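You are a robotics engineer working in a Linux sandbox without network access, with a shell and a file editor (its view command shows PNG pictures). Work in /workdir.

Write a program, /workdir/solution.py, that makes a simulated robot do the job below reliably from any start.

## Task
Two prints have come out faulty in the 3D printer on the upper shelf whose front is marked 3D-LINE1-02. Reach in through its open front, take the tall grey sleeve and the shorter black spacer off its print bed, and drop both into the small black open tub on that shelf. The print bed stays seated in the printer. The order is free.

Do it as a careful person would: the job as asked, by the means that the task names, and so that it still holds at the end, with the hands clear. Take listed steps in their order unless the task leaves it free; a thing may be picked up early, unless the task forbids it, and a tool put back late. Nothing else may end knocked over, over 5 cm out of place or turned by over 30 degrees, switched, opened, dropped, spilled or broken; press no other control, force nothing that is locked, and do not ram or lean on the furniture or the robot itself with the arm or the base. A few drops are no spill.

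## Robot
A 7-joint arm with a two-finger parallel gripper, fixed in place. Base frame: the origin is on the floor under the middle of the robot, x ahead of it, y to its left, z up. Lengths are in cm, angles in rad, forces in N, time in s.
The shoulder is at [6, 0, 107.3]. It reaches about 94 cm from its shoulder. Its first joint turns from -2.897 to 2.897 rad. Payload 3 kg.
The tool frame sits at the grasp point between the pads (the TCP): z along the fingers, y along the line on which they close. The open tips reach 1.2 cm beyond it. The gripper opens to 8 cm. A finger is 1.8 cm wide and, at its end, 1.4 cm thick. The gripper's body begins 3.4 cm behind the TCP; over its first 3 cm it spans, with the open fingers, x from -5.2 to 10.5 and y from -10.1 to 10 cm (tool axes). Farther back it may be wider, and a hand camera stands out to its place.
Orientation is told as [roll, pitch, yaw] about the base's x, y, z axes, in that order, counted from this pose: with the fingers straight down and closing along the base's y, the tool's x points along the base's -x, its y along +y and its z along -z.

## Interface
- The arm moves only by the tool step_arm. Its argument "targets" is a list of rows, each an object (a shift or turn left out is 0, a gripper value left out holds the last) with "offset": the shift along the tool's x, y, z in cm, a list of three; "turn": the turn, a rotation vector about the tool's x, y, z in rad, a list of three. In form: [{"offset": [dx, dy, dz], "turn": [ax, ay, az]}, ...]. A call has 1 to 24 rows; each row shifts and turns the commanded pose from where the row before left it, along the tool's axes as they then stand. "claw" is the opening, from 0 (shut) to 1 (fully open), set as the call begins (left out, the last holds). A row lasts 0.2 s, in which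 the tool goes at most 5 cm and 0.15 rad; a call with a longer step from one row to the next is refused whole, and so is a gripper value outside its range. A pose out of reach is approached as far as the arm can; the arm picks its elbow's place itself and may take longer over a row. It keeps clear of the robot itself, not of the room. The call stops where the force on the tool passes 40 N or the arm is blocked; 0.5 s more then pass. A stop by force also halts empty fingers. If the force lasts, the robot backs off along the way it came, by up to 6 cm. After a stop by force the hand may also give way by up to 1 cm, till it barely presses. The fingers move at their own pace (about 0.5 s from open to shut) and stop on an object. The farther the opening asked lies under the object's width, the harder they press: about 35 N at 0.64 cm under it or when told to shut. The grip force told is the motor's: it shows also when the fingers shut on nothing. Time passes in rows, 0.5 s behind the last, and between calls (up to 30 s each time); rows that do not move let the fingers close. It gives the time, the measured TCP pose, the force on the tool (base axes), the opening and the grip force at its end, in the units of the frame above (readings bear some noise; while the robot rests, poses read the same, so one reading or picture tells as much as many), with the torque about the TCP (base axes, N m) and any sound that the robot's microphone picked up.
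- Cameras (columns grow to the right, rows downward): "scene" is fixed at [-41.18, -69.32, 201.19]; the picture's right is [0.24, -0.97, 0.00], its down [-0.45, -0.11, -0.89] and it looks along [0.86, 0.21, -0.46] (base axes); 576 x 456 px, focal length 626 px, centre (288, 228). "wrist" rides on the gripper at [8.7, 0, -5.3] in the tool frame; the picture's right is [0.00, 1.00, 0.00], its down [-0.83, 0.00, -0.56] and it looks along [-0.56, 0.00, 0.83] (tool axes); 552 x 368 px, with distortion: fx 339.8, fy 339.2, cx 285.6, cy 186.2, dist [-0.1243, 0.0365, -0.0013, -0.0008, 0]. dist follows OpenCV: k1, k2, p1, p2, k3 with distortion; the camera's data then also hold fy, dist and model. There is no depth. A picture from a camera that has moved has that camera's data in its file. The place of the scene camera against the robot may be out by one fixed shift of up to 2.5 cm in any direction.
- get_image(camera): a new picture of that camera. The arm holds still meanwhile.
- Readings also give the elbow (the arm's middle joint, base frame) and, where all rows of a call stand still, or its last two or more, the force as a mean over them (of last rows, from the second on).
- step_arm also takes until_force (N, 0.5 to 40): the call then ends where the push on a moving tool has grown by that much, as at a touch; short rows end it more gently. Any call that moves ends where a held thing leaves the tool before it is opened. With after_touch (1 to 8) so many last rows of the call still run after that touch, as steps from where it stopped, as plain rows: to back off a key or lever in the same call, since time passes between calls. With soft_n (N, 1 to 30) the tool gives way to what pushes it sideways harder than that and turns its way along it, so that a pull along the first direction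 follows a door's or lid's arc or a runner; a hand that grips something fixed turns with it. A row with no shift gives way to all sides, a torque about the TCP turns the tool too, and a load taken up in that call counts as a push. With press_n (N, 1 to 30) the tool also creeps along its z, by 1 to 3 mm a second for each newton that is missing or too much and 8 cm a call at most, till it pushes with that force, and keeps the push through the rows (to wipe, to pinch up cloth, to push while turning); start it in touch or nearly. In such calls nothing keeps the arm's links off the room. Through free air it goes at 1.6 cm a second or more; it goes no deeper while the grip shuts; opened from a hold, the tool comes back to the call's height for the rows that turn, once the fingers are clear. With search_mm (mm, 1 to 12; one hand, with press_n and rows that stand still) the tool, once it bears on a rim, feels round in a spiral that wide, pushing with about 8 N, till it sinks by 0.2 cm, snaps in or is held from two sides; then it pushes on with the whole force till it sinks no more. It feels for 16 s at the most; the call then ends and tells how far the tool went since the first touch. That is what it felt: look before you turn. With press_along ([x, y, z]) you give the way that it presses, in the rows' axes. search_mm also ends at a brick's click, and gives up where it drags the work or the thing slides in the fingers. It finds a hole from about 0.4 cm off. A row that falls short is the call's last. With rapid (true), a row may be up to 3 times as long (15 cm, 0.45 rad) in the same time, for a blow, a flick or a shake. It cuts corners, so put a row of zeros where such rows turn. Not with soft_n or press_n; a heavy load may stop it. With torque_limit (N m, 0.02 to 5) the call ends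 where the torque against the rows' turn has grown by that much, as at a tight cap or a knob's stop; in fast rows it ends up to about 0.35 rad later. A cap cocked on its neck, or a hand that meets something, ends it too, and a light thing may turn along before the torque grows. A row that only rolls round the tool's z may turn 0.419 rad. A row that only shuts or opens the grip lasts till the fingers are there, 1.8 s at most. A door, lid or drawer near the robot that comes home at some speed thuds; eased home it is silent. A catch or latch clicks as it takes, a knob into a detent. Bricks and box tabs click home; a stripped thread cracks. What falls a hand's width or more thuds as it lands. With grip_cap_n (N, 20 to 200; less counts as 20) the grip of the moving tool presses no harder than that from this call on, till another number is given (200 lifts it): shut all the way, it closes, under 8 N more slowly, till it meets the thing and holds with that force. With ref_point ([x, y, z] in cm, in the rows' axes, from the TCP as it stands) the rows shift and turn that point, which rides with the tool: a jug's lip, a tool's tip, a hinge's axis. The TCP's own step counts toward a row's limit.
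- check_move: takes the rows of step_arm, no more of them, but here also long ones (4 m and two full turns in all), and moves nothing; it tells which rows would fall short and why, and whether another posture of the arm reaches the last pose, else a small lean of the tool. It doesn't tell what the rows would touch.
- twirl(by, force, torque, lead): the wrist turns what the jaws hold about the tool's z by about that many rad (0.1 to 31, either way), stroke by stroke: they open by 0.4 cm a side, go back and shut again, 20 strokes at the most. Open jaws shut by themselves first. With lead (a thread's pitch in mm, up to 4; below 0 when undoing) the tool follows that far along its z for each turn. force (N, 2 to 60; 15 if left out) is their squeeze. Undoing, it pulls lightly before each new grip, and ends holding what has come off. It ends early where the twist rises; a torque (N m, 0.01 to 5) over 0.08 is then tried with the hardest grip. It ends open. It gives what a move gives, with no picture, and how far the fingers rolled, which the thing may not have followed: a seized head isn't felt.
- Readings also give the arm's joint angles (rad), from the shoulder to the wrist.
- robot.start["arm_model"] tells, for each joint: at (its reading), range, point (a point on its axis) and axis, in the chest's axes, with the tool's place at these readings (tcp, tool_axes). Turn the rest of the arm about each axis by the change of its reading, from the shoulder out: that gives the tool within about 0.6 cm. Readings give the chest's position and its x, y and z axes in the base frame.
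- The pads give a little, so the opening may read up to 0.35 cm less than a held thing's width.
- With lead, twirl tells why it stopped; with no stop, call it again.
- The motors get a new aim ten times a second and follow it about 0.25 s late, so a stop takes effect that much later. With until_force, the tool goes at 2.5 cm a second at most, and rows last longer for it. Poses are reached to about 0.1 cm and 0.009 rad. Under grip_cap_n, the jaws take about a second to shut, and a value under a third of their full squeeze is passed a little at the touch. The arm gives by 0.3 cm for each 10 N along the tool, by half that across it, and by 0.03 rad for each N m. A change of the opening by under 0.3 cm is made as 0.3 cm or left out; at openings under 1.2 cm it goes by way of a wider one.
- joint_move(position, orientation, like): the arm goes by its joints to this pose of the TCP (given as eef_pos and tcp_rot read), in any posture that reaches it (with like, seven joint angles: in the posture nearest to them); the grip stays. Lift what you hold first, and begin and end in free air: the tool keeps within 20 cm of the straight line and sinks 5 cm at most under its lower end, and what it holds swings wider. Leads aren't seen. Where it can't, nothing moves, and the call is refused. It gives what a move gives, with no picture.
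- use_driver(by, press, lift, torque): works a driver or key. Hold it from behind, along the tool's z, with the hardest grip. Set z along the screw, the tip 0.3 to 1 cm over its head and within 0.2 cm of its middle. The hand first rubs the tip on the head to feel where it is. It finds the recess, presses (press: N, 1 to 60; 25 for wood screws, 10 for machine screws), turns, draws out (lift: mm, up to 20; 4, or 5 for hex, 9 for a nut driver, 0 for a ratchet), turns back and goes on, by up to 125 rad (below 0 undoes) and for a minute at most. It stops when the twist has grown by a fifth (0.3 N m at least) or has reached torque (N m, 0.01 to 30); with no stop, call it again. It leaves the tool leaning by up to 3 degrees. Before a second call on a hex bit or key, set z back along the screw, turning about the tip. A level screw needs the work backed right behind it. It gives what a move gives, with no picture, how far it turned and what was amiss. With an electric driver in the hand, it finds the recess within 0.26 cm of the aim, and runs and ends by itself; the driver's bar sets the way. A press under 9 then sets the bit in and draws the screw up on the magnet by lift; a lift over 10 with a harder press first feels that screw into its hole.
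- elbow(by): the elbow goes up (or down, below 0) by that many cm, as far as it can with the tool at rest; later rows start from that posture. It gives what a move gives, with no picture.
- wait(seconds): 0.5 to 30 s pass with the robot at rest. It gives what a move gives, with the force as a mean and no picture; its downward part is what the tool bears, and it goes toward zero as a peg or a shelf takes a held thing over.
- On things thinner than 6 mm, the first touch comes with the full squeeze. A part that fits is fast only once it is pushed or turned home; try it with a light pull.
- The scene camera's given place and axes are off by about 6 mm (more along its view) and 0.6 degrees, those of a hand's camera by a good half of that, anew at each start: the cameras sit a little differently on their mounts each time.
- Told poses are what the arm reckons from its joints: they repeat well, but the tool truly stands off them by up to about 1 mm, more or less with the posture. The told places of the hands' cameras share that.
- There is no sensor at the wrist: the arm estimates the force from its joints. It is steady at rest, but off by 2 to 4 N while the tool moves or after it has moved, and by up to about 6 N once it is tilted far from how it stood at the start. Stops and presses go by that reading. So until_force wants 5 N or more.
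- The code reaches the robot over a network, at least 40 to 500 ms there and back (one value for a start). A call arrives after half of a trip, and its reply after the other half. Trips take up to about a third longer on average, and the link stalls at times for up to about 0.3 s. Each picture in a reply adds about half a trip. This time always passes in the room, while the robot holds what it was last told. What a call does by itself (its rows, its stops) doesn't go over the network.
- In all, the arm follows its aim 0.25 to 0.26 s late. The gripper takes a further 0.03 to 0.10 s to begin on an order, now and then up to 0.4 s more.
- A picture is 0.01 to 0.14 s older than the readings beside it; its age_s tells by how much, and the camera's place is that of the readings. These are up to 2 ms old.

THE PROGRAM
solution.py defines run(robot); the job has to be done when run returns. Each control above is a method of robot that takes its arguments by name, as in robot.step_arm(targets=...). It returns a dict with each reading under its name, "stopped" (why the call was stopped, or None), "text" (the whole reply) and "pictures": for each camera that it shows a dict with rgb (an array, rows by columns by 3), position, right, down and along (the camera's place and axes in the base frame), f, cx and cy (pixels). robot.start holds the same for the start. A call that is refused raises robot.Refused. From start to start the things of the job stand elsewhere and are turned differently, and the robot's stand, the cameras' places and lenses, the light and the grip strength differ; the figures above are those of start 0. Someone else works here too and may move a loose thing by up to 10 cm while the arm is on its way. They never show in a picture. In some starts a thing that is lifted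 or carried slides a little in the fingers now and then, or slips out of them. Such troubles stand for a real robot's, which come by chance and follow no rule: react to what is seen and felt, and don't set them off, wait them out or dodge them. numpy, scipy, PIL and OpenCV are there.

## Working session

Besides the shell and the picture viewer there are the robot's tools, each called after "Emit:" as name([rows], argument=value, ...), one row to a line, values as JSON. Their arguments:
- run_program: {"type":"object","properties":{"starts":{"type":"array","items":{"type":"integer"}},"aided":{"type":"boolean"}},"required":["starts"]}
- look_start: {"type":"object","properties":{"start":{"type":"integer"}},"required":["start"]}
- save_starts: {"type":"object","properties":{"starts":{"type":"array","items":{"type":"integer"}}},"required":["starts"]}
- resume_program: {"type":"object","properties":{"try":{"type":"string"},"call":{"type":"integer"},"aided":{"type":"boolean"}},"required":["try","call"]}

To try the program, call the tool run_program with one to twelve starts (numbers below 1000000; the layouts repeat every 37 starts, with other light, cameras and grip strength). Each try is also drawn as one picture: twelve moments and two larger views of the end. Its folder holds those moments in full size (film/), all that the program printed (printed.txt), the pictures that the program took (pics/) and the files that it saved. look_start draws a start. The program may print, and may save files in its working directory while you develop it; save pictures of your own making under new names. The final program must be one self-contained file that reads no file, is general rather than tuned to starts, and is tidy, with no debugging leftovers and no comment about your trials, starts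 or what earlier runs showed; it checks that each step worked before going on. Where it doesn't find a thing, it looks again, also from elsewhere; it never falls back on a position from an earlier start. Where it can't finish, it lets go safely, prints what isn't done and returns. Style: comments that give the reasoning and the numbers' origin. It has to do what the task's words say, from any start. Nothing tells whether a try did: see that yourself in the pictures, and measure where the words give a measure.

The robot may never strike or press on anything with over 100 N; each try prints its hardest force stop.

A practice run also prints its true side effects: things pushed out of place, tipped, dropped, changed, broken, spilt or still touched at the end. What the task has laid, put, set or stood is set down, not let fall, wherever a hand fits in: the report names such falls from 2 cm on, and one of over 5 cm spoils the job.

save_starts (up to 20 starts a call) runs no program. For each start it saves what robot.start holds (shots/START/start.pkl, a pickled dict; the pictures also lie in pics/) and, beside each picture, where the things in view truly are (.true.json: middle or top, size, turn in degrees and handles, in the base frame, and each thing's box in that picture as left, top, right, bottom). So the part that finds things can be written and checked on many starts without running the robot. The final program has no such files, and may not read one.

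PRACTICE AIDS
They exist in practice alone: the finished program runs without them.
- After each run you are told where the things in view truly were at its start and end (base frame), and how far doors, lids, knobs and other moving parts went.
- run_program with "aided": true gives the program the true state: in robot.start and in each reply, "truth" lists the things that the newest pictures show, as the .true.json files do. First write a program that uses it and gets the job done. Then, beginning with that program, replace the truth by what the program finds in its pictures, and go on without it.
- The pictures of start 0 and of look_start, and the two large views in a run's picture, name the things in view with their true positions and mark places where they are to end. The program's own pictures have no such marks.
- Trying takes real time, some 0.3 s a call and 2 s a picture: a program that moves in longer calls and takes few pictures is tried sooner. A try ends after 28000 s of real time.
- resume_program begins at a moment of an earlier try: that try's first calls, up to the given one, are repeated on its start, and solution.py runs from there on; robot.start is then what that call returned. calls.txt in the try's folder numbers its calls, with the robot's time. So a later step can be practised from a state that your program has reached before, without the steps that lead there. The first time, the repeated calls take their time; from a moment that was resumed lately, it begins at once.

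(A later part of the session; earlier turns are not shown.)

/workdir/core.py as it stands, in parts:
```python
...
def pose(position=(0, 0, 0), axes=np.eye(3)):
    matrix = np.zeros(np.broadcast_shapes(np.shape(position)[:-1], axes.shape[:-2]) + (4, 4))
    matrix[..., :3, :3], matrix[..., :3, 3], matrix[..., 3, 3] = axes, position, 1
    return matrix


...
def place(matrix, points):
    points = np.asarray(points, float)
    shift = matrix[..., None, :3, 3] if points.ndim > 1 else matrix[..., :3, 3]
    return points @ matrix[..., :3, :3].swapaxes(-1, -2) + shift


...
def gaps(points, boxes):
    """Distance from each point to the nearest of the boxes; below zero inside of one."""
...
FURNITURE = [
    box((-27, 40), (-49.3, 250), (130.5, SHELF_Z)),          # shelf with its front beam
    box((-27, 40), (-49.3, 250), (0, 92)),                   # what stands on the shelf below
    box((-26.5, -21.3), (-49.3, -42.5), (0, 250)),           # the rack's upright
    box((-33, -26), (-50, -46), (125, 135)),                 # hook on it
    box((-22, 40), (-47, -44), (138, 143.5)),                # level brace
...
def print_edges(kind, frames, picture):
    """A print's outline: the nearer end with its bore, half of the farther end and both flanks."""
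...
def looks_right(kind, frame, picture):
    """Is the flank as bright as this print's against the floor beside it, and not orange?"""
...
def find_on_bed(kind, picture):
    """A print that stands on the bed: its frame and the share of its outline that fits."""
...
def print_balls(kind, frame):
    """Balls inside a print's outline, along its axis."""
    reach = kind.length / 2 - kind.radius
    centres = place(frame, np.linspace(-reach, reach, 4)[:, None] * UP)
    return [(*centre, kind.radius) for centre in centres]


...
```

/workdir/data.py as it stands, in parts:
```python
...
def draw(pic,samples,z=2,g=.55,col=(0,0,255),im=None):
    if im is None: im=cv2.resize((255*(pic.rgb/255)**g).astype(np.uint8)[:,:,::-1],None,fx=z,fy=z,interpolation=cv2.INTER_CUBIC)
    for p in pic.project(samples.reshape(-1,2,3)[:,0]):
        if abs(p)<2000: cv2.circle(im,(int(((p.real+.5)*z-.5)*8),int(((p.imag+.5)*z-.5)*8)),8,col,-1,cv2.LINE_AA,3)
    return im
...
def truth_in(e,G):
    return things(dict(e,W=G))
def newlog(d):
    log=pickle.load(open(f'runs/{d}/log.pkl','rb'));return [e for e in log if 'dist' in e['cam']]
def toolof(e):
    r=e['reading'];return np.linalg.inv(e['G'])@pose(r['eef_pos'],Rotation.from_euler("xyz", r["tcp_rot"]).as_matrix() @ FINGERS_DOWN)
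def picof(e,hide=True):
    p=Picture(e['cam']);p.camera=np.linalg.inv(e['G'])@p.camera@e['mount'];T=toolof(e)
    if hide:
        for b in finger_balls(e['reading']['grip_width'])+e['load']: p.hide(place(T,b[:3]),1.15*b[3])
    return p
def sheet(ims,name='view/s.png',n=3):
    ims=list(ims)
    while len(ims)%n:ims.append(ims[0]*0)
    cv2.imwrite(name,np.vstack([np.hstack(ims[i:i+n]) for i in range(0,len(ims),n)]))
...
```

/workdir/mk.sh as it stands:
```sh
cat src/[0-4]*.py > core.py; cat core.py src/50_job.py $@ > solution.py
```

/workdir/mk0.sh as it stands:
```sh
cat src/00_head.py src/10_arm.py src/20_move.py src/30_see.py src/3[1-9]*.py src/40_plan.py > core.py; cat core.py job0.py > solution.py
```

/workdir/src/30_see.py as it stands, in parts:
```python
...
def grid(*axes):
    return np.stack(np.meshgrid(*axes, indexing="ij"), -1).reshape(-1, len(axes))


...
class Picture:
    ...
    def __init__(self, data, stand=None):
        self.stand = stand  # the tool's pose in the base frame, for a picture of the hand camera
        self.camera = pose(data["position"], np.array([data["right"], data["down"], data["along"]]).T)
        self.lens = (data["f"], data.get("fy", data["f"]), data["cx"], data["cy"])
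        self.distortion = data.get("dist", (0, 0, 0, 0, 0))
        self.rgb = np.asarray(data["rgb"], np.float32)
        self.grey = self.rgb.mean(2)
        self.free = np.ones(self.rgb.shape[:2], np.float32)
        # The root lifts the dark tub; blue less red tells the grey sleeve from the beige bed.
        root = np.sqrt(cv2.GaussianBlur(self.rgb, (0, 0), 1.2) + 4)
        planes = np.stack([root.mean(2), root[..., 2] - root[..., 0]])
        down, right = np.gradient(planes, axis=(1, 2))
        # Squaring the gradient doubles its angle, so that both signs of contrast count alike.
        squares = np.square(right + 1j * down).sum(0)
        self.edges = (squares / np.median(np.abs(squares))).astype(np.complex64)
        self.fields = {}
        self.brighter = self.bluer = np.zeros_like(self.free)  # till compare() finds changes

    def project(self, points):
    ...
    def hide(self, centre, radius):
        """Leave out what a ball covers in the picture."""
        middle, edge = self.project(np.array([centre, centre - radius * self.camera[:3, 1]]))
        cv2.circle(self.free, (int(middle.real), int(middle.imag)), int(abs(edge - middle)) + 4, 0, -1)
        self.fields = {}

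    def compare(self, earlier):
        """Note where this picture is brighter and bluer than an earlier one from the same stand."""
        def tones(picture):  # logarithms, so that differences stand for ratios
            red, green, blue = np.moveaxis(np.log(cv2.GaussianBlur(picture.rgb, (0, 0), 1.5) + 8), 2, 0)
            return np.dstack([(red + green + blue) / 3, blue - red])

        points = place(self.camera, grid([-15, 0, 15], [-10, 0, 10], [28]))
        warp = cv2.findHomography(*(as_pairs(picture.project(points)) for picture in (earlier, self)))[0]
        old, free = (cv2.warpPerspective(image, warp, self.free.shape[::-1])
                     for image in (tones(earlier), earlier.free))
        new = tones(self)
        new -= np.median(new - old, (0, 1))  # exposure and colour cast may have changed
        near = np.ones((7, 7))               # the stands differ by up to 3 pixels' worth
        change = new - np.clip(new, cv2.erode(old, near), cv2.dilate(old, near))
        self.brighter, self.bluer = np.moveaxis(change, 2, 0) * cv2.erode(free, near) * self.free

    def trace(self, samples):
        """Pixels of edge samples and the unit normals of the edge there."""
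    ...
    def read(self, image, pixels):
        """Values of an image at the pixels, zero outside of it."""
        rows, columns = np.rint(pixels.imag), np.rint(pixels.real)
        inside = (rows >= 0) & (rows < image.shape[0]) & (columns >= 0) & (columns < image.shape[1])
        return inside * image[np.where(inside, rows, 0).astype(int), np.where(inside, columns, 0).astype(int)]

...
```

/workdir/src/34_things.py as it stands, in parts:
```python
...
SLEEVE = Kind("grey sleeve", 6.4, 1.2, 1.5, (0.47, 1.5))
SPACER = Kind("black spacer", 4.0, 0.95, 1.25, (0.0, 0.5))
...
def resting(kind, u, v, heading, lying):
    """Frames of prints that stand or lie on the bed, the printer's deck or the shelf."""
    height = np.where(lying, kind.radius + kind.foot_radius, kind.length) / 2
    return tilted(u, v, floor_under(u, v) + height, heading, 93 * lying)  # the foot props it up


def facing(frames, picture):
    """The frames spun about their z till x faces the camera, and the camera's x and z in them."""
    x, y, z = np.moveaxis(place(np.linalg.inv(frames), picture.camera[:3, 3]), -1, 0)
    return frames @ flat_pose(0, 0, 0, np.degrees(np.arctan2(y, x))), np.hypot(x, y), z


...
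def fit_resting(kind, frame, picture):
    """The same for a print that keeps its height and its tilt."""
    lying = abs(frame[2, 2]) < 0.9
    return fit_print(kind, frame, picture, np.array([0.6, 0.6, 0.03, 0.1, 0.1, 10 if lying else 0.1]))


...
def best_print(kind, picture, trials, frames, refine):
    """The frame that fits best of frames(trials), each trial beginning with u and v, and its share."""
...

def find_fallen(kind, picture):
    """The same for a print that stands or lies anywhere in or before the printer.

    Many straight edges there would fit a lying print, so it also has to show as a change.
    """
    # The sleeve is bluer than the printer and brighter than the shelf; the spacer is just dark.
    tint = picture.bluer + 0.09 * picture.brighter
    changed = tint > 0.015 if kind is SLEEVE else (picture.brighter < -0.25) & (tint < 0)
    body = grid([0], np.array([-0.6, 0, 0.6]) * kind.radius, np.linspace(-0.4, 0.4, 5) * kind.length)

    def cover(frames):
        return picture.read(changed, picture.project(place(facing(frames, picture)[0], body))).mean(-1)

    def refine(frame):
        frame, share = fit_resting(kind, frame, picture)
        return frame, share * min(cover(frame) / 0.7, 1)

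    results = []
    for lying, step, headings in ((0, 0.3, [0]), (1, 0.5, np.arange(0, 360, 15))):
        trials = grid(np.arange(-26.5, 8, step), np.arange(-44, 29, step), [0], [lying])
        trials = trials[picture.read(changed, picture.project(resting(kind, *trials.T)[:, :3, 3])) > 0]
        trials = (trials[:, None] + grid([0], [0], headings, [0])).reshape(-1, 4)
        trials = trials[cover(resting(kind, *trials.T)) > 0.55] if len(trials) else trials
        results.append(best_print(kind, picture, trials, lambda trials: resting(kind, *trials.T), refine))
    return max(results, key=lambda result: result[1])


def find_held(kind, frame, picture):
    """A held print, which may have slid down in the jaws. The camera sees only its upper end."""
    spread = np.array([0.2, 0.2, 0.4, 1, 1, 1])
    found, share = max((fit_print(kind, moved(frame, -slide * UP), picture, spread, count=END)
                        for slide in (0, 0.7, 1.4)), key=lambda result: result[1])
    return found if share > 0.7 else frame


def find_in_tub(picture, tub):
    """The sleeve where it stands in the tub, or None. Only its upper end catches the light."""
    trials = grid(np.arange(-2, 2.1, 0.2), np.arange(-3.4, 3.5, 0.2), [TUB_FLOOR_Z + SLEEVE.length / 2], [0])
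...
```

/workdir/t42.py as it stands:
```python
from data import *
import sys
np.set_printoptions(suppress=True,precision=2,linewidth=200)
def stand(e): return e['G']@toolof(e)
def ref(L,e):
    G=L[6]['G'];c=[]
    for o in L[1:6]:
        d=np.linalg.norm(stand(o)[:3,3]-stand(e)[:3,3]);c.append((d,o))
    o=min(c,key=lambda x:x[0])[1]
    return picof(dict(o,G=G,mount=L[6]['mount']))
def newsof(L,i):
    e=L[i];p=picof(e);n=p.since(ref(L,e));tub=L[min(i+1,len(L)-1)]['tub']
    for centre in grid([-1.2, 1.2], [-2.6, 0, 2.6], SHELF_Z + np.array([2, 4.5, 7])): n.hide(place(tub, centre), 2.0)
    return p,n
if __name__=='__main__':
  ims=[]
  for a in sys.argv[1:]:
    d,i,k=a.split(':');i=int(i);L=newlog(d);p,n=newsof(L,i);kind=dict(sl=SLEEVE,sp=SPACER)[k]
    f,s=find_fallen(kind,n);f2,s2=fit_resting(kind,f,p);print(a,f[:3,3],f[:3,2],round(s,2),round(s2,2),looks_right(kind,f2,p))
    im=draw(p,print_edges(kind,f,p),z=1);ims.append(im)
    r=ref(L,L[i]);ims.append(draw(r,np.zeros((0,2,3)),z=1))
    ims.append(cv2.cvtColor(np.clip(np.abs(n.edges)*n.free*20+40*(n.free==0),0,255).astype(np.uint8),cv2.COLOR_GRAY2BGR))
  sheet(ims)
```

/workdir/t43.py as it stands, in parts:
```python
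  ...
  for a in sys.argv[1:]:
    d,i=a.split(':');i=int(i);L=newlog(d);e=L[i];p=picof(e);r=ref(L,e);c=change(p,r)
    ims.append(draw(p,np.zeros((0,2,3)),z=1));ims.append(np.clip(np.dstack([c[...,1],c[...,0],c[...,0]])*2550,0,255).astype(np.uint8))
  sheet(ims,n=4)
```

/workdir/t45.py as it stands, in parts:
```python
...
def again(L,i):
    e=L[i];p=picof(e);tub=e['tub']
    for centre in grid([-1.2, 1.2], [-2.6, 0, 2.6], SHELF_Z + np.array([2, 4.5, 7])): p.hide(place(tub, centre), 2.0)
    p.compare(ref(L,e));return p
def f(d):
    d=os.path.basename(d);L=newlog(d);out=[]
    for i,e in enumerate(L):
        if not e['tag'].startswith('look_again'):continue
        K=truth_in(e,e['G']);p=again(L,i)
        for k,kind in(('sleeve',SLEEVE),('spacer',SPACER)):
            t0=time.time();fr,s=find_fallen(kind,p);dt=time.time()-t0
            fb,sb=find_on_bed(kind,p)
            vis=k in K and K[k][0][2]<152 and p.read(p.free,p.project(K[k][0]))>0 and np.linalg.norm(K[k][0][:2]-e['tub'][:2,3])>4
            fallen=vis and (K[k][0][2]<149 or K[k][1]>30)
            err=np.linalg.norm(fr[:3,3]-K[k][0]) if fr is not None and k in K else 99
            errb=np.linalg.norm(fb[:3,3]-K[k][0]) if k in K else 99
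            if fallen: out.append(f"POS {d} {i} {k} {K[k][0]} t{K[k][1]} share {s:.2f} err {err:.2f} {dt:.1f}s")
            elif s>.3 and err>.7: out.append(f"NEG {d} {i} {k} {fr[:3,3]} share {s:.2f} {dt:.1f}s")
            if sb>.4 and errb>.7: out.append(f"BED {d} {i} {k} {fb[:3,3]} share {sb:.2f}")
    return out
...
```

View /workdir/view/s.png

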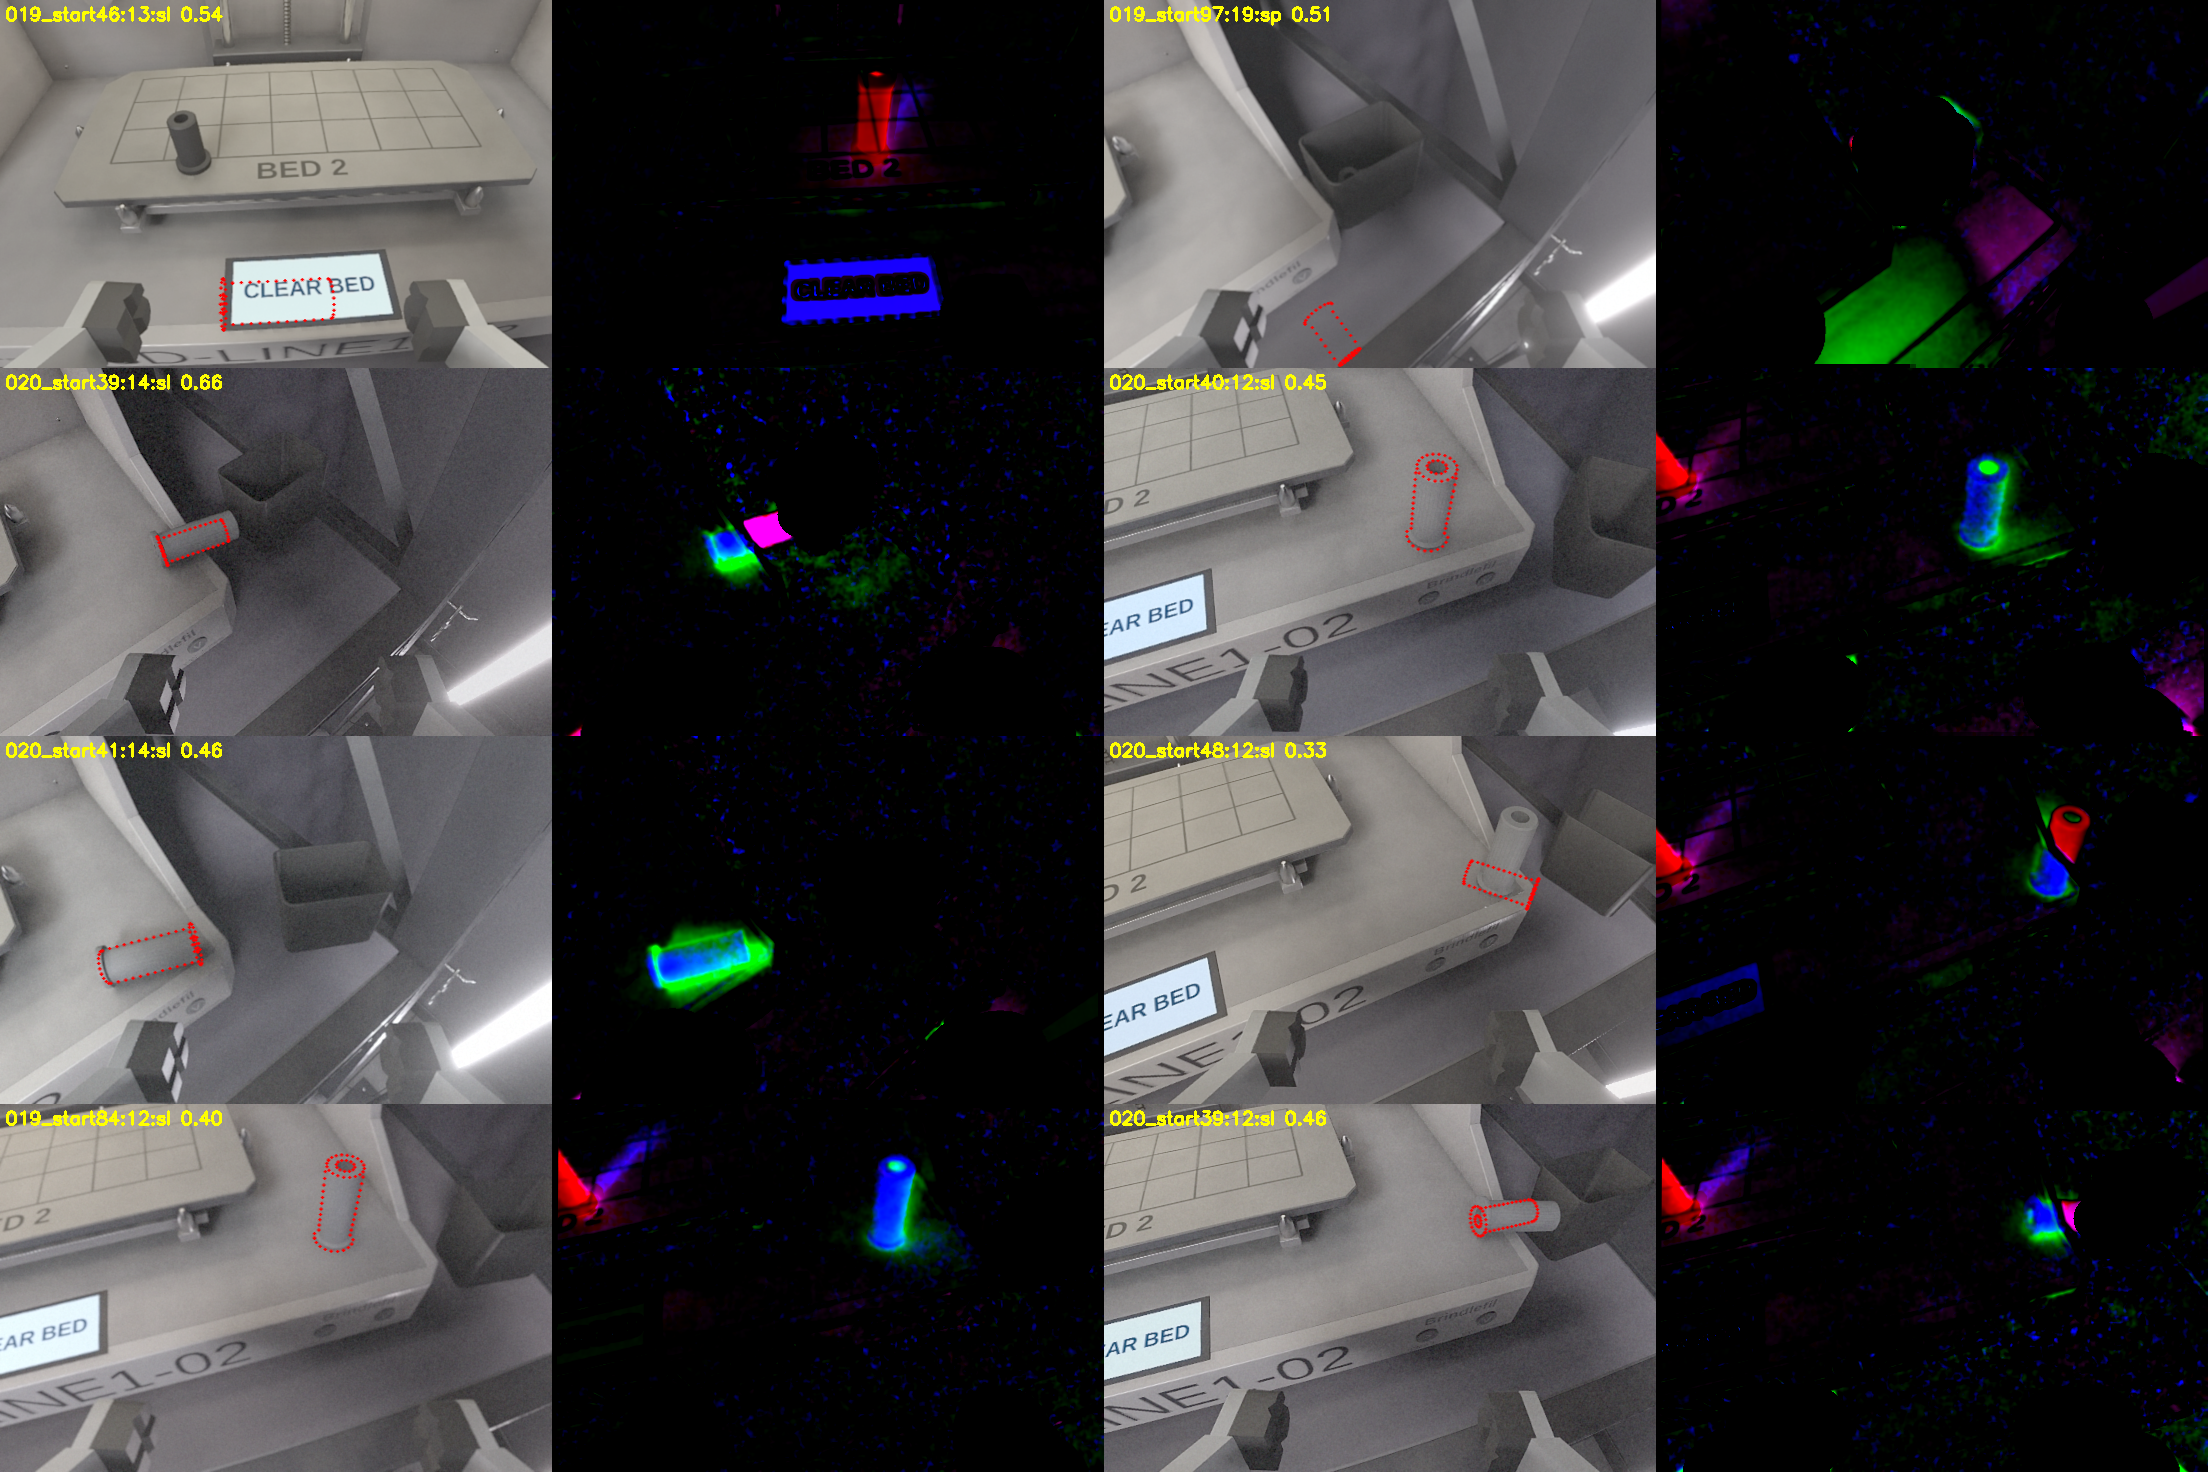

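```bash
cd /workdir && python - <<'E'
s=open('src/30_see.py').read()
s=s.replace('''        self.brighter, self.bluer = np.moveaxis(change, 2, 0) * cv2.erode(free, near) * self.free
''','''        self.brighter, self.bluer = np.moveaxis(change, 2, 0)
        self.compared = cv2.erode(free * (self.grey < 225), near) * self.free > 0.99  # glare tells nothing
''')
s=s.replace('''        self.brighter = self.bluer = np.zeros_like(self.free)  # till compare() finds changes
''','''        self.brighter = self.bluer = self.compared = None  # see compare()
''')
open('src/30_see.py','w').write(s)
s=open('src/34_things.py').read()
a=s.index('def find_fallen(kind, picture):');b=s.index('def find_held(')
s=s[:a]+'''def find_fallen(kind, picture):
    """The same for a print that stands or lies anywhere in or before the printer.

    Many straight edges there would fit a lying print, and the sleeve's own are faint on the deck.
    So it counts just as much that the picture has changed within the outline, and not around it.
    """
    # The sleeve is bluer than the printer and brighter than the shelf; the spacer is just dark.
    tint = picture.bluer + 0.09 * picture.brighter
    changed = picture.compared & ((tint > 0.015) | (picture.brighter > 0.3) if kind is SLEEVE
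                                  else (tint < 0) & (picture.brighter < -0.25))

    def cover(frames, across):
        points = grid([0], np.multiply(across, kind.radius), np.linspace(-0.4, 0.4, 7) * kind.length)
        pixels = picture.project(place(facing(frames, picture)[0], points))
        return picture.read(changed, pixels).mean(-1) / np.maximum(picture.read(picture.compared, pixels).mean(-1), 0.7)

    def contrast(frames):
        return cover(frames, [-0.7, 0, 0.7]) - cover(frames, [-1.9, 1.9])

    def refine(frame):
        frame, share = fit_resting(kind, frame, picture)
        return frame, (share + contrast(frame)) / 2

    results = []
    for lying, step, headings in ((0, 0.3, [0]), (1, 0.5, np.arange(0, 360, 15))):
        trials = grid(np.arange(-26.5, 8, step), np.arange(-44, 29, step), [0], [lying])
        centres = resting(kind, *trials.T)[:, :3, 3]
        sight_lines = centres + np.linspace(0, 0.4, 9)[:, None, None] * (picture.camera[:3, 3] - centres)
        near_change = picture.read(cv2.dilate(np.uint8(changed), np.ones((15, 15))), picture.project(centres))
        trials = trials[(near_change > 0) & (gaps(sight_lines, FURNITURE).min(0) > 0)]
        trials = (trials[:, None] + grid([0], [0], headings, [0])).reshape(-1, 4)
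        trials = trials[contrast(resting(kind, *trials.T)) > 0.45]
        results.append(best_print(kind, picture, trials, lambda trials: resting(kind, *trials.T), refine))
    return max(results, key=lambda result: result[1])


'''+s[b:]
open('src/34_things.py','w').write(s)
s=open('t45.py').read()
s=s.replace("    p.compare(ref(L,e));return p","""    r=ref(L,e)
    K=truth_in(L[5],L[6]['G'])
    for k,kind in(('sleeve',SLEEVE),('spacer',SPACER)):
        for b in print_balls(kind,pose(K[k][0])): r.hide(np.array(b[:3]),1.25*b[3])
    p.compare(r);return p""").replace("            if sb>.4 and errb>.7","            if sb>.5 and errb>.7").replace("elif s>.3 and","elif s>.4 and")
open('t45.py','w').write(s)
E
sh mk.sh devlog.py;OMP_NUM_THREADS=1 timeout 570 python t45.py 018 019 020
```

```text
NEG 018_start73 12 sleeve [ -0.5  -38.49 140.25] share 0.41 0.8s
NEG 018_start73 13 sleeve [ -0.8   -5.05 149.85] share 0.49 1.1s
NEG 018_start73 19 sleeve [ -0.35 -38.11 140.25] share 0.43 1.2s
NEG 019_start46 13 sleeve [-15.6    1.51 146.05] share 0.53 1.2s
NEG 019_start77 14 sleeve [  0.97  -4.42 149.85] share 0.45 1.2s
NEG 019_start77 15 sleeve [ -2.89   5.05 149.85] share 0.46 1.2s
NEG 019_start84 9 sleeve [ -0.81  -5.18 149.85] share 0.55 0.9s
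NEG 019_start84 11 sleeve [ -0.75  -5.09 149.85] share 0.47 0.7s
POS 019_start84 12 sleeve [-10.45 -22.52 147.9 ] t0 share 0.70 err 0.08 0.9s
POS 019_start84 14 sleeve [-10.45 -22.52 147.9 ] t0 share 0.83 err 0.14 1.3s
NEG 019_start84 21 sleeve [ -0.8   -5.11 149.85] share 0.47 1.0s
NEG 019_start87 12 sleeve [-13.04  -1.15 146.05] share 0.44 0.7s
NEG 019_start97 12 sleeve [-23.23 -35.52 140.25] share 0.41 1.2s
NEG 019_start97 12 spacer [-21. -22. 140.] share 0.50 0.8s
NEG 019_start97 13 spacer [-17.4  -5.5 140. ] share 0.40 0.9s
NEG 019_start97 19 sleeve [-23.22 -33.95 140.25] share 0.42 1.2s
NEG 020_start39 11 sleeve [ -0.89  -5.07 149.85] share 0.52 0.8s
POS 020_start39 12 sleeve [-10.94 -29.03 145.9 ] t96 share 0.64 err 0.27 1.0s
POS 020_start39 14 sleeve [-10.94 -29.03 145.9 ] t96 share 0.76 err 0.48 0.9s
NEG 020_start39 15 sleeve [ -0.69  -5.08 149.85] share 0.49 1.2s
NEG 020_start39 19 sleeve [ -0.75  -5.09 149.85] share 0.52 1.2s
POS 020_start39 20 sleeve [-10.94 -29.03 145.9 ] t96 share 0.61 err 9.21 1.4s
POS 020_start39 22 sleeve [-10.94 -29.03 145.9 ] t96 share 0.85 err 0.50 1.4s
POS 020_start40 12 sleeve [-13.19 -20.91 147.9 ] t0 share 0.68 err 0.14 0.9s
NEG 020_start40 13 sleeve [-11.96 -20.91 146.05] share 0.65 1.0s
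POS 020_start40 14 sleeve [-13.19 -20.91 147.9 ] t0 share 0.60 err 0.14 1.1s
NEG 020_start40 14 spacer [-13.62 -22.05 145.8 ] share 0.44 0.7s
POS 020_start40 21 sleeve [-13.19 -20.91 147.9 ] t0 share 0.72 err 0.13 1.3s
POS 020_start40 21 spacer [-13.61 -16.81 146.7 ] t0 share 0.92 err 0.14 1.1s
NEG 020_start40 22 sleeve [-11.95 -20.89 146.05] share 0.54 1.3s
POS 020_start40 22 spacer [-13.61 -16.81 146.7 ] t0 share 0.76 err 1.24 1.3s
POS 020_start40 23 sleeve [-13.19 -20.91 147.9 ] t0 share 0.57 err 0.12 1.2s
POS 020_start40 23 spacer [-13.61 -16.81 146.7 ] t0 share 0.85 err 0.14 1.2s
POS 020_start41 12 sleeve [-13.52 -23.88 146.1 ] t93 share 0.81 err 0.26 0.6s
POS 020_start41 13 sleeve [-13.52 -23.88 146.1 ] t93 share 0.59 err 0.64 0.7s
NEG 020_start41 13 spacer [-14.71 -22.43 145.8 ] share 0.45 0.7s
POS 020_start41 14 sleeve [-13.52 -23.88 146.1 ] t93 share 0.65 err 0.14 1.0s
POS 020_start41 20 spacer [-13.12 -16.58 145.8 ] t95 share 0.79 err 0.07 1.0s
POS 020_start41 21 sleeve [-13.52 -23.88 146.1 ] t93 share 0.84 err 0.24 0.6s
POS 020_start41 21 spacer [-13.12 -16.58 145.8 ] t95 share 0.81 err 0.13 0.7s
POS 020_start41 22 sleeve [-13.52 -23.88 146.1 ] t93 share 0.55 err 0.55 0.8s
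POS 020_start41 22 spacer [-13.12 -16.58 145.8 ] t95 share 0.71 err 1.01 1.0s
POS 020_start41 23 sleeve [-13.52 -23.88 146.1 ] t93 share 0.64 err 0.17 1.2s
POS 020_start41 23 spacer [-13.12 -16.58 145.8 ] t95 share 0.65 err 0.15 1.0s
NEG 020_start42 11 sleeve [ -1.48  -4.06 149.85] share 0.40 0.8s
POS 020_start42 12 sleeve [-11.68 -26.38 147.9 ] t0 share 0.69 err 0.13 1.1s
POS 020_start42 14 sleeve [-11.68 -26.38 147.9 ] t0 share 0.91 err 0.08 0.8s
NEG 020_start42 15 sleeve [ -1.51  -4.07 149.85] share 0.45 1.1s
NEG 020_start42 20 sleeve [ -1.48  -4.06 149.85] share 0.40 0.5s
POS 020_start42 21 sleeve [-11.68 -26.38 147.9 ] t0 share 0.69 err 0.13 0.9s
POS 020_start42 21 spacer [-12.48 -23.38 145.8 ] t95 share 0.92 err 0.25 0.7s
POS 020_start42 22 spacer [-12.48 -23.38 145.8 ] t95 share 0.87 err 0.24 0.9s
POS 020_start42 23 sleeve [-11.68 -26.38 147.9 ] t0 share 0.82 err 0.09 1.1s
POS 020_start42 23 spacer [-12.48 -23.38 145.8 ] t95 share 0.80 err 0.09 0.7s
NEG 020_start47 11 sleeve [ -0.8   -5.1  149.85] share 0.55 1.2s
POS 020_start47 12 sleeve [-11.31 -24.01 146.1 ] t93 share 0.76 err 0.22 1.2s
NEG 020_start47 13 spacer [-12.08 -22.71 145.8 ] share 0.52 0.8s
POS 020_start47 14 sleeve [-11.31 -24.01 146.1 ] t93 share 0.58 err 0.37 1.2s
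NEG 020_start47 15 sleeve [ -0.65  -5.1  149.85] share 0.53 0.9s
NEG 020_start47 18 sleeve [ -0.88  -5.07 149.85] share 0.51 0.8s
POS 020_start47 19 sleeve [-11.31 -24.01 146.1 ] t93 share 0.80 err 0.20 0.7s
NEG 020_start47 20 spacer [-11.95 -22.73 145.8 ] share 0.54 0.5s
POS 020_start47 21 sleeve [-11.31 -24.01 146.1 ] t93 share 0.55 err 0.08 0.8s
POS 020_start48 12 sleeve [-13.69 -26.48 147.9 ] t0 share 0.69 err 0.10 0.9s
NEG 020_start48 13 sleeve [-14.95 -25.89 146.05] share 0.47 0.8s
POS 020_start48 14 sleeve [-13.69 -26.48 147.9 ] t0 share 0.86 err 0.08 0.8s
POS 020_start48 21 sleeve [-13.69 -26.48 147.9 ] t0 share 0.70 err 0.10 1.1s
NEG 020_start48 22 sleeve [-13.93 -25.87 146.05] share 0.53 0.8s
POS 020_start48 23 sleeve [-13.69 -26.48 147.9 ] t0 share 0.84 err 0.11 0.9s
NEG 020_start50 11 sleeve [ -0.86  -5.08 149.85] share 0.52 1.2s
NEG 020_start50 12 sleeve [ -1.36  -5.18 149.85] share 0.47 0.7s
NEG 020_start50 15 sleeve [ -1.06  -5.05 149.85] share 0.48 1.1s
NEG 020_start50 17 sleeve [ -0.72  -5.06 149.85] share 0.50 0.9s
NEG 020_start51 12 sleeve [ -9.29 -33.02 140.25] share 0.44 0.8s
NEG 020_start51 12 spacer [ -4.7  -35.03 140.  ] share 0.64 0.7s
POS 020_start51 14 sleeve [-13.55 -28.41 147.9 ] t0 share 0.75 err 0.22 0.9s
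POS 020_start51 20 spacer [ -9.87 -16.51 145.8 ] t95 share 0.90 err 0.28 0.7s
NEG 020_start51 21 sleeve [-10.36 -32.05 142.1 ] share 0.42 0.7s
POS 020_start51 21 spacer [ -9.87 -16.51 145.8 ] t95 share 0.82 err 0.21 0.7s
POS 020_start51 22 spacer [ -9.87 -16.51 145.8 ] t95 share 0.67 err 1.86 0.7s
POS 020_start51 23 sleeve [-13.55 -28.41 147.9 ] t0 share 0.82 err 0.21 0.8s
POS 020_start51 23 spacer [ -9.87 -16.51 145.8 ] t95 share 0.59 err 0.18 0.7s
```

```bash
cd /workdir && cat > t47.py <<'E'
from t42 import *
from multiprocessing import Pool
def f(d):
    d=os.path.basename(d);L=newlog(d);e=dict(L[5],G=L[6]['G'],mount=L[6]['mount']);p=picof(e);K=truth_in(e,e['G']);o=d
    for k,kind in(('sleeve',SLEEVE),('spacer',SPACER)):
        fb,sb=find_on_bed(kind,p);ft,st=fit_resting(kind,pose(K[k][0]),p);o+=f" {k} {sb:.2f} err {np.linalg.norm(fb[:3,3]-K[k][0]):.2f} (true {st:.2f} {looks_right(kind,ft,p)})"
    o+=' sights'
    for e in L:
        if e['tag'].startswith('sight'):
            K=truth_in(e,e['G']);T=toolof(e);k=min((k for k in('sleeve','spacer') if k in K),key=lambda k:np.linalg.norm(K[k][0]-T[:3,3]))
            if K[k][1]<5: o+=f" {k[1]}{fit_resting(dict(sleeve=SLEEVE,spacer=SPACER)[k],pose(K[k][0]),picof(e))[1]:.2f}"
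    return o
if __name__=='__main__':
    for o in Pool(2).imap(f,sorted(sum([glob.glob(f'runs/{a}*') for a in sys.argv[1:]],[]))):print(o,flush=True)
E
OMP_NUM_THREADS=1 python t47.py 018 019 020
```

```text
018_start45 sleeve 0.73 err 0.02 (true 0.73 True) spacer 0.85 err 0.02 (true 0.85 True) sights l0.82 l0.82 l0.86 p0.87 p0.92 p1.00
018_start64 sleeve 0.73 err 0.14 (true 0.80 True) spacer 0.87 err 0.13 (true 0.87 True) sights l0.80 l0.83 l0.91 p0.93 p0.91 p0.97
018_start67 sleeve 0.77 err 0.07 (true 0.77 True) spacer 0.85 err 0.08 (true 0.87 True) sights l0.77 l0.91 l0.89 p0.93 p0.91 p0.96
018_start68 sleeve 0.72 err 0.13 (true 0.73 True) spacer 0.87 err 0.10 (true 0.87 True) sights l0.78 l0.87 l0.90 p0.87 p0.92 p0.97
018_start73 sleeve 0.80 err 0.17 (true 0.80 True) spacer 0.84 err 0.13 (true 0.85 True) sights l0.88 l0.90 l0.89 p0.98 p0.92 p1.00
018_start74 sleeve 0.80 err 0.15 (true 0.80 True) spacer 0.84 err 0.11 (true 0.84 True) sights l0.86 l0.84 l0.79 p0.78 p0.96 p0.98 p1.00
019_start46 sleeve 0.76 err 0.20 (true 0.78 True) spacer 0.85 err 0.16 (true 0.87 True) sights l0.82 l0.97 l0.94 p0.18 p0.95 p0.90 p1.00
019_start53 sleeve 0.59 err 0.54 (true 0.70 True) spacer 0.85 err 0.34 (true 0.85 True) sights l0.84 l0.85 l0.92 p0.89 p0.91 p1.00
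019_start77 sleeve 0.80 err 0.18 (true 0.80 True) spacer 0.84 err 0.21 (true 0.84 True) sights l0.83 l0.89 l0.90 p0.77
019_start78 sleeve 0.77 err 0.18 (true 0.77 True) spacer 0.89 err 0.14 (true 0.89 True) sights l0.84 l0.93 l0.90 p0.91 p0.98 p1.00
019_start79 sleeve 0.70 err 0.23 (true 0.76 True) spacer 0.84 err 0.16 (true 0.84 True) sights l0.86 l0.92 l0.93 p0.95 p0.90 p1.00
019_start80 sleeve 0.83 err 0.22 (true 0.80 True) spacer 0.86 err 0.18 (true 0.86 True) sights l0.87 l0.84 l0.97 p0.96 p0.91 p1.00
019_start81 sleeve 0.54 err 0.43 (true 0.67 True) spacer 0.82 err 0.03 (true 0.82 True) sights l0.71 l0.85 l0.91 p0.46 p0.93 p0.89 p0.97
019_start82 sleeve 0.72 err 0.14 (true 0.74 True) spacer 0.85 err 0.14 (true 0.84 True) sights l0.77 l0.85 l0.84 p0.87 p0.92 p0.95
019_start83 sleeve 0.77 err 0.14 (true 0.75 True) spacer 0.84 err 0.09 (true 0.82 True) sights l0.85 l0.88 l0.88 p0.89 p0.91 p0.97
019_start84 sleeve 0.73 err 0.10 (true 0.76 True) spacer 0.85 err 0.16 (true 0.80 True) sights l0.77 l0.88 l0.93 p0.60 l0.62 l0.76 l0.85 p0.87 p0.92 p0.93
019_start87 sleeve 0.61 err 0.61 (true 0.76 True) spacer 0.84 err 0.19 (true 0.84 True) sights l0.78 l0.94 l0.91 p0.84 p0.91 p0.94 p0.93
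019_start97 sleeve 0.81 err 0.21 (true 0.80 True) spacer 0.78 err 0.18 (true 0.78 True) sights l0.83 l0.87 l0.61 p0.95 p0.94 p0.96
020_start38 sleeve 0.75 err 0.22 (true 0.71 True) spacer 0.78 err 0.15 (true 0.84 True) sights l0.80 l0.89 l0.75
020_start39 sleeve 0.73 err 0.46 (true 0.76 True) spacer 0.88 err 0.13 (true 0.88 True) sights l0.90 l0.91 l1.00 p0.91 p0.84
020_start40 sleeve 0.59 err 0.49 (true 0.72 True) spacer 0.85 err 0.13 (true 0.85 True) sights l0.79 l0.82 l0.83 p0.87 p0.90 p0.97
020_start41 sleeve 0.76 err 0.16 (true 0.76 True) spacer 0.85 err 0.16 (true 0.85 True) sights l0.85 l0.86 l0.93 p0.91 p0.88 p1.00
020_start42 sleeve 0.57 err 0.44 (true 0.76 True) spacer 0.82 err 0.09 (true 0.80 True) sights l0.85 l0.92 l1.00 p0.89 p0.88 p0.97
020_start43 sleeve 0.78 err 0.12 (true 0.75 True) spacer 0.80 err 0.07 (true 0.80 True) sights l0.77 l0.86 l0.93
020_start44 sleeve 0.76 err 0.18 (true 0.76 True) spacer 0.85 err 0.14 (true 0.85 True) sights l0.84 l0.85 l0.89
020_start47 sleeve 0.72 err 0.28 (true 0.77 True) spacer 0.84 err 0.16 (true 0.84 True) sights l0.85 l0.93 l0.92 p0.80
020_start48 sleeve 0.63 err 0.25 (true 0.75 True) spacer 0.85 err 0.16 (true 0.85 True) sights l0.83 l0.86 l0.87 p0.91 p0.89 p1.00
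020_start49 sleeve 0.61 err 0.40 (true 0.75 True) spacer 0.84 err 0.16 (true 0.82 True) sights l0.82 l0.91 l1.00
020_start50 sleeve 0.82 err 0.08 (true 0.80 True) spacer 0.82 err 0.05 (true 0.82 True) sights l0.82 l0.87 l0.92
020_start51 sleeve 0.78 err 0.22 (true 0.81 True) spacer 0.85 err 0.18 (true 0.85 True) sights l0.80 l0.90 l0.92 p0.91 p0.91 p1.00
```

```bash
cd /workdir && cat > t48.py <<'E'
from t42 import *
ims=[]
for d,i in (('019_start81',5),('019_start87',5),('019_start97',8)):
    L=newlog(d);e=dict(L[i],G=L[6]['G'],mount=L[6]['mount']);p=picof(e);K=truth_in(e,e['G'])
    for fr in (find_on_bed(SLEEVE,p)[0] if i==5 else pose(K['sleeve'][0]),fit_resting(SLEEVE,pose(K['sleeve'][0]),p)[0]):
        im=draw(p,print_edges(SLEEVE,fr,p),z=3,g=1);c=p.project(fr[:3,3])*3;x,y=int(c.real),int(np.clip(c.imag,250,368*3-250));ims.append(im[y-250:y+250,x-250:x+250]);print(fr[:3,3]-K['sleeve'][0])
sheet(ims,n=4)
E
OMP_NUM_THREADS=1 python t48.py
```

```text
[ 0.41 -0.12  0.  ]
[ 0.05 -0.01 -0.  ]
[ 0.6  -0.14  0.  ]
[ 0.23 -0.1  -0.  ]
[0. 0. 0.]
[ 0.11 -0.19 -0.01]
```

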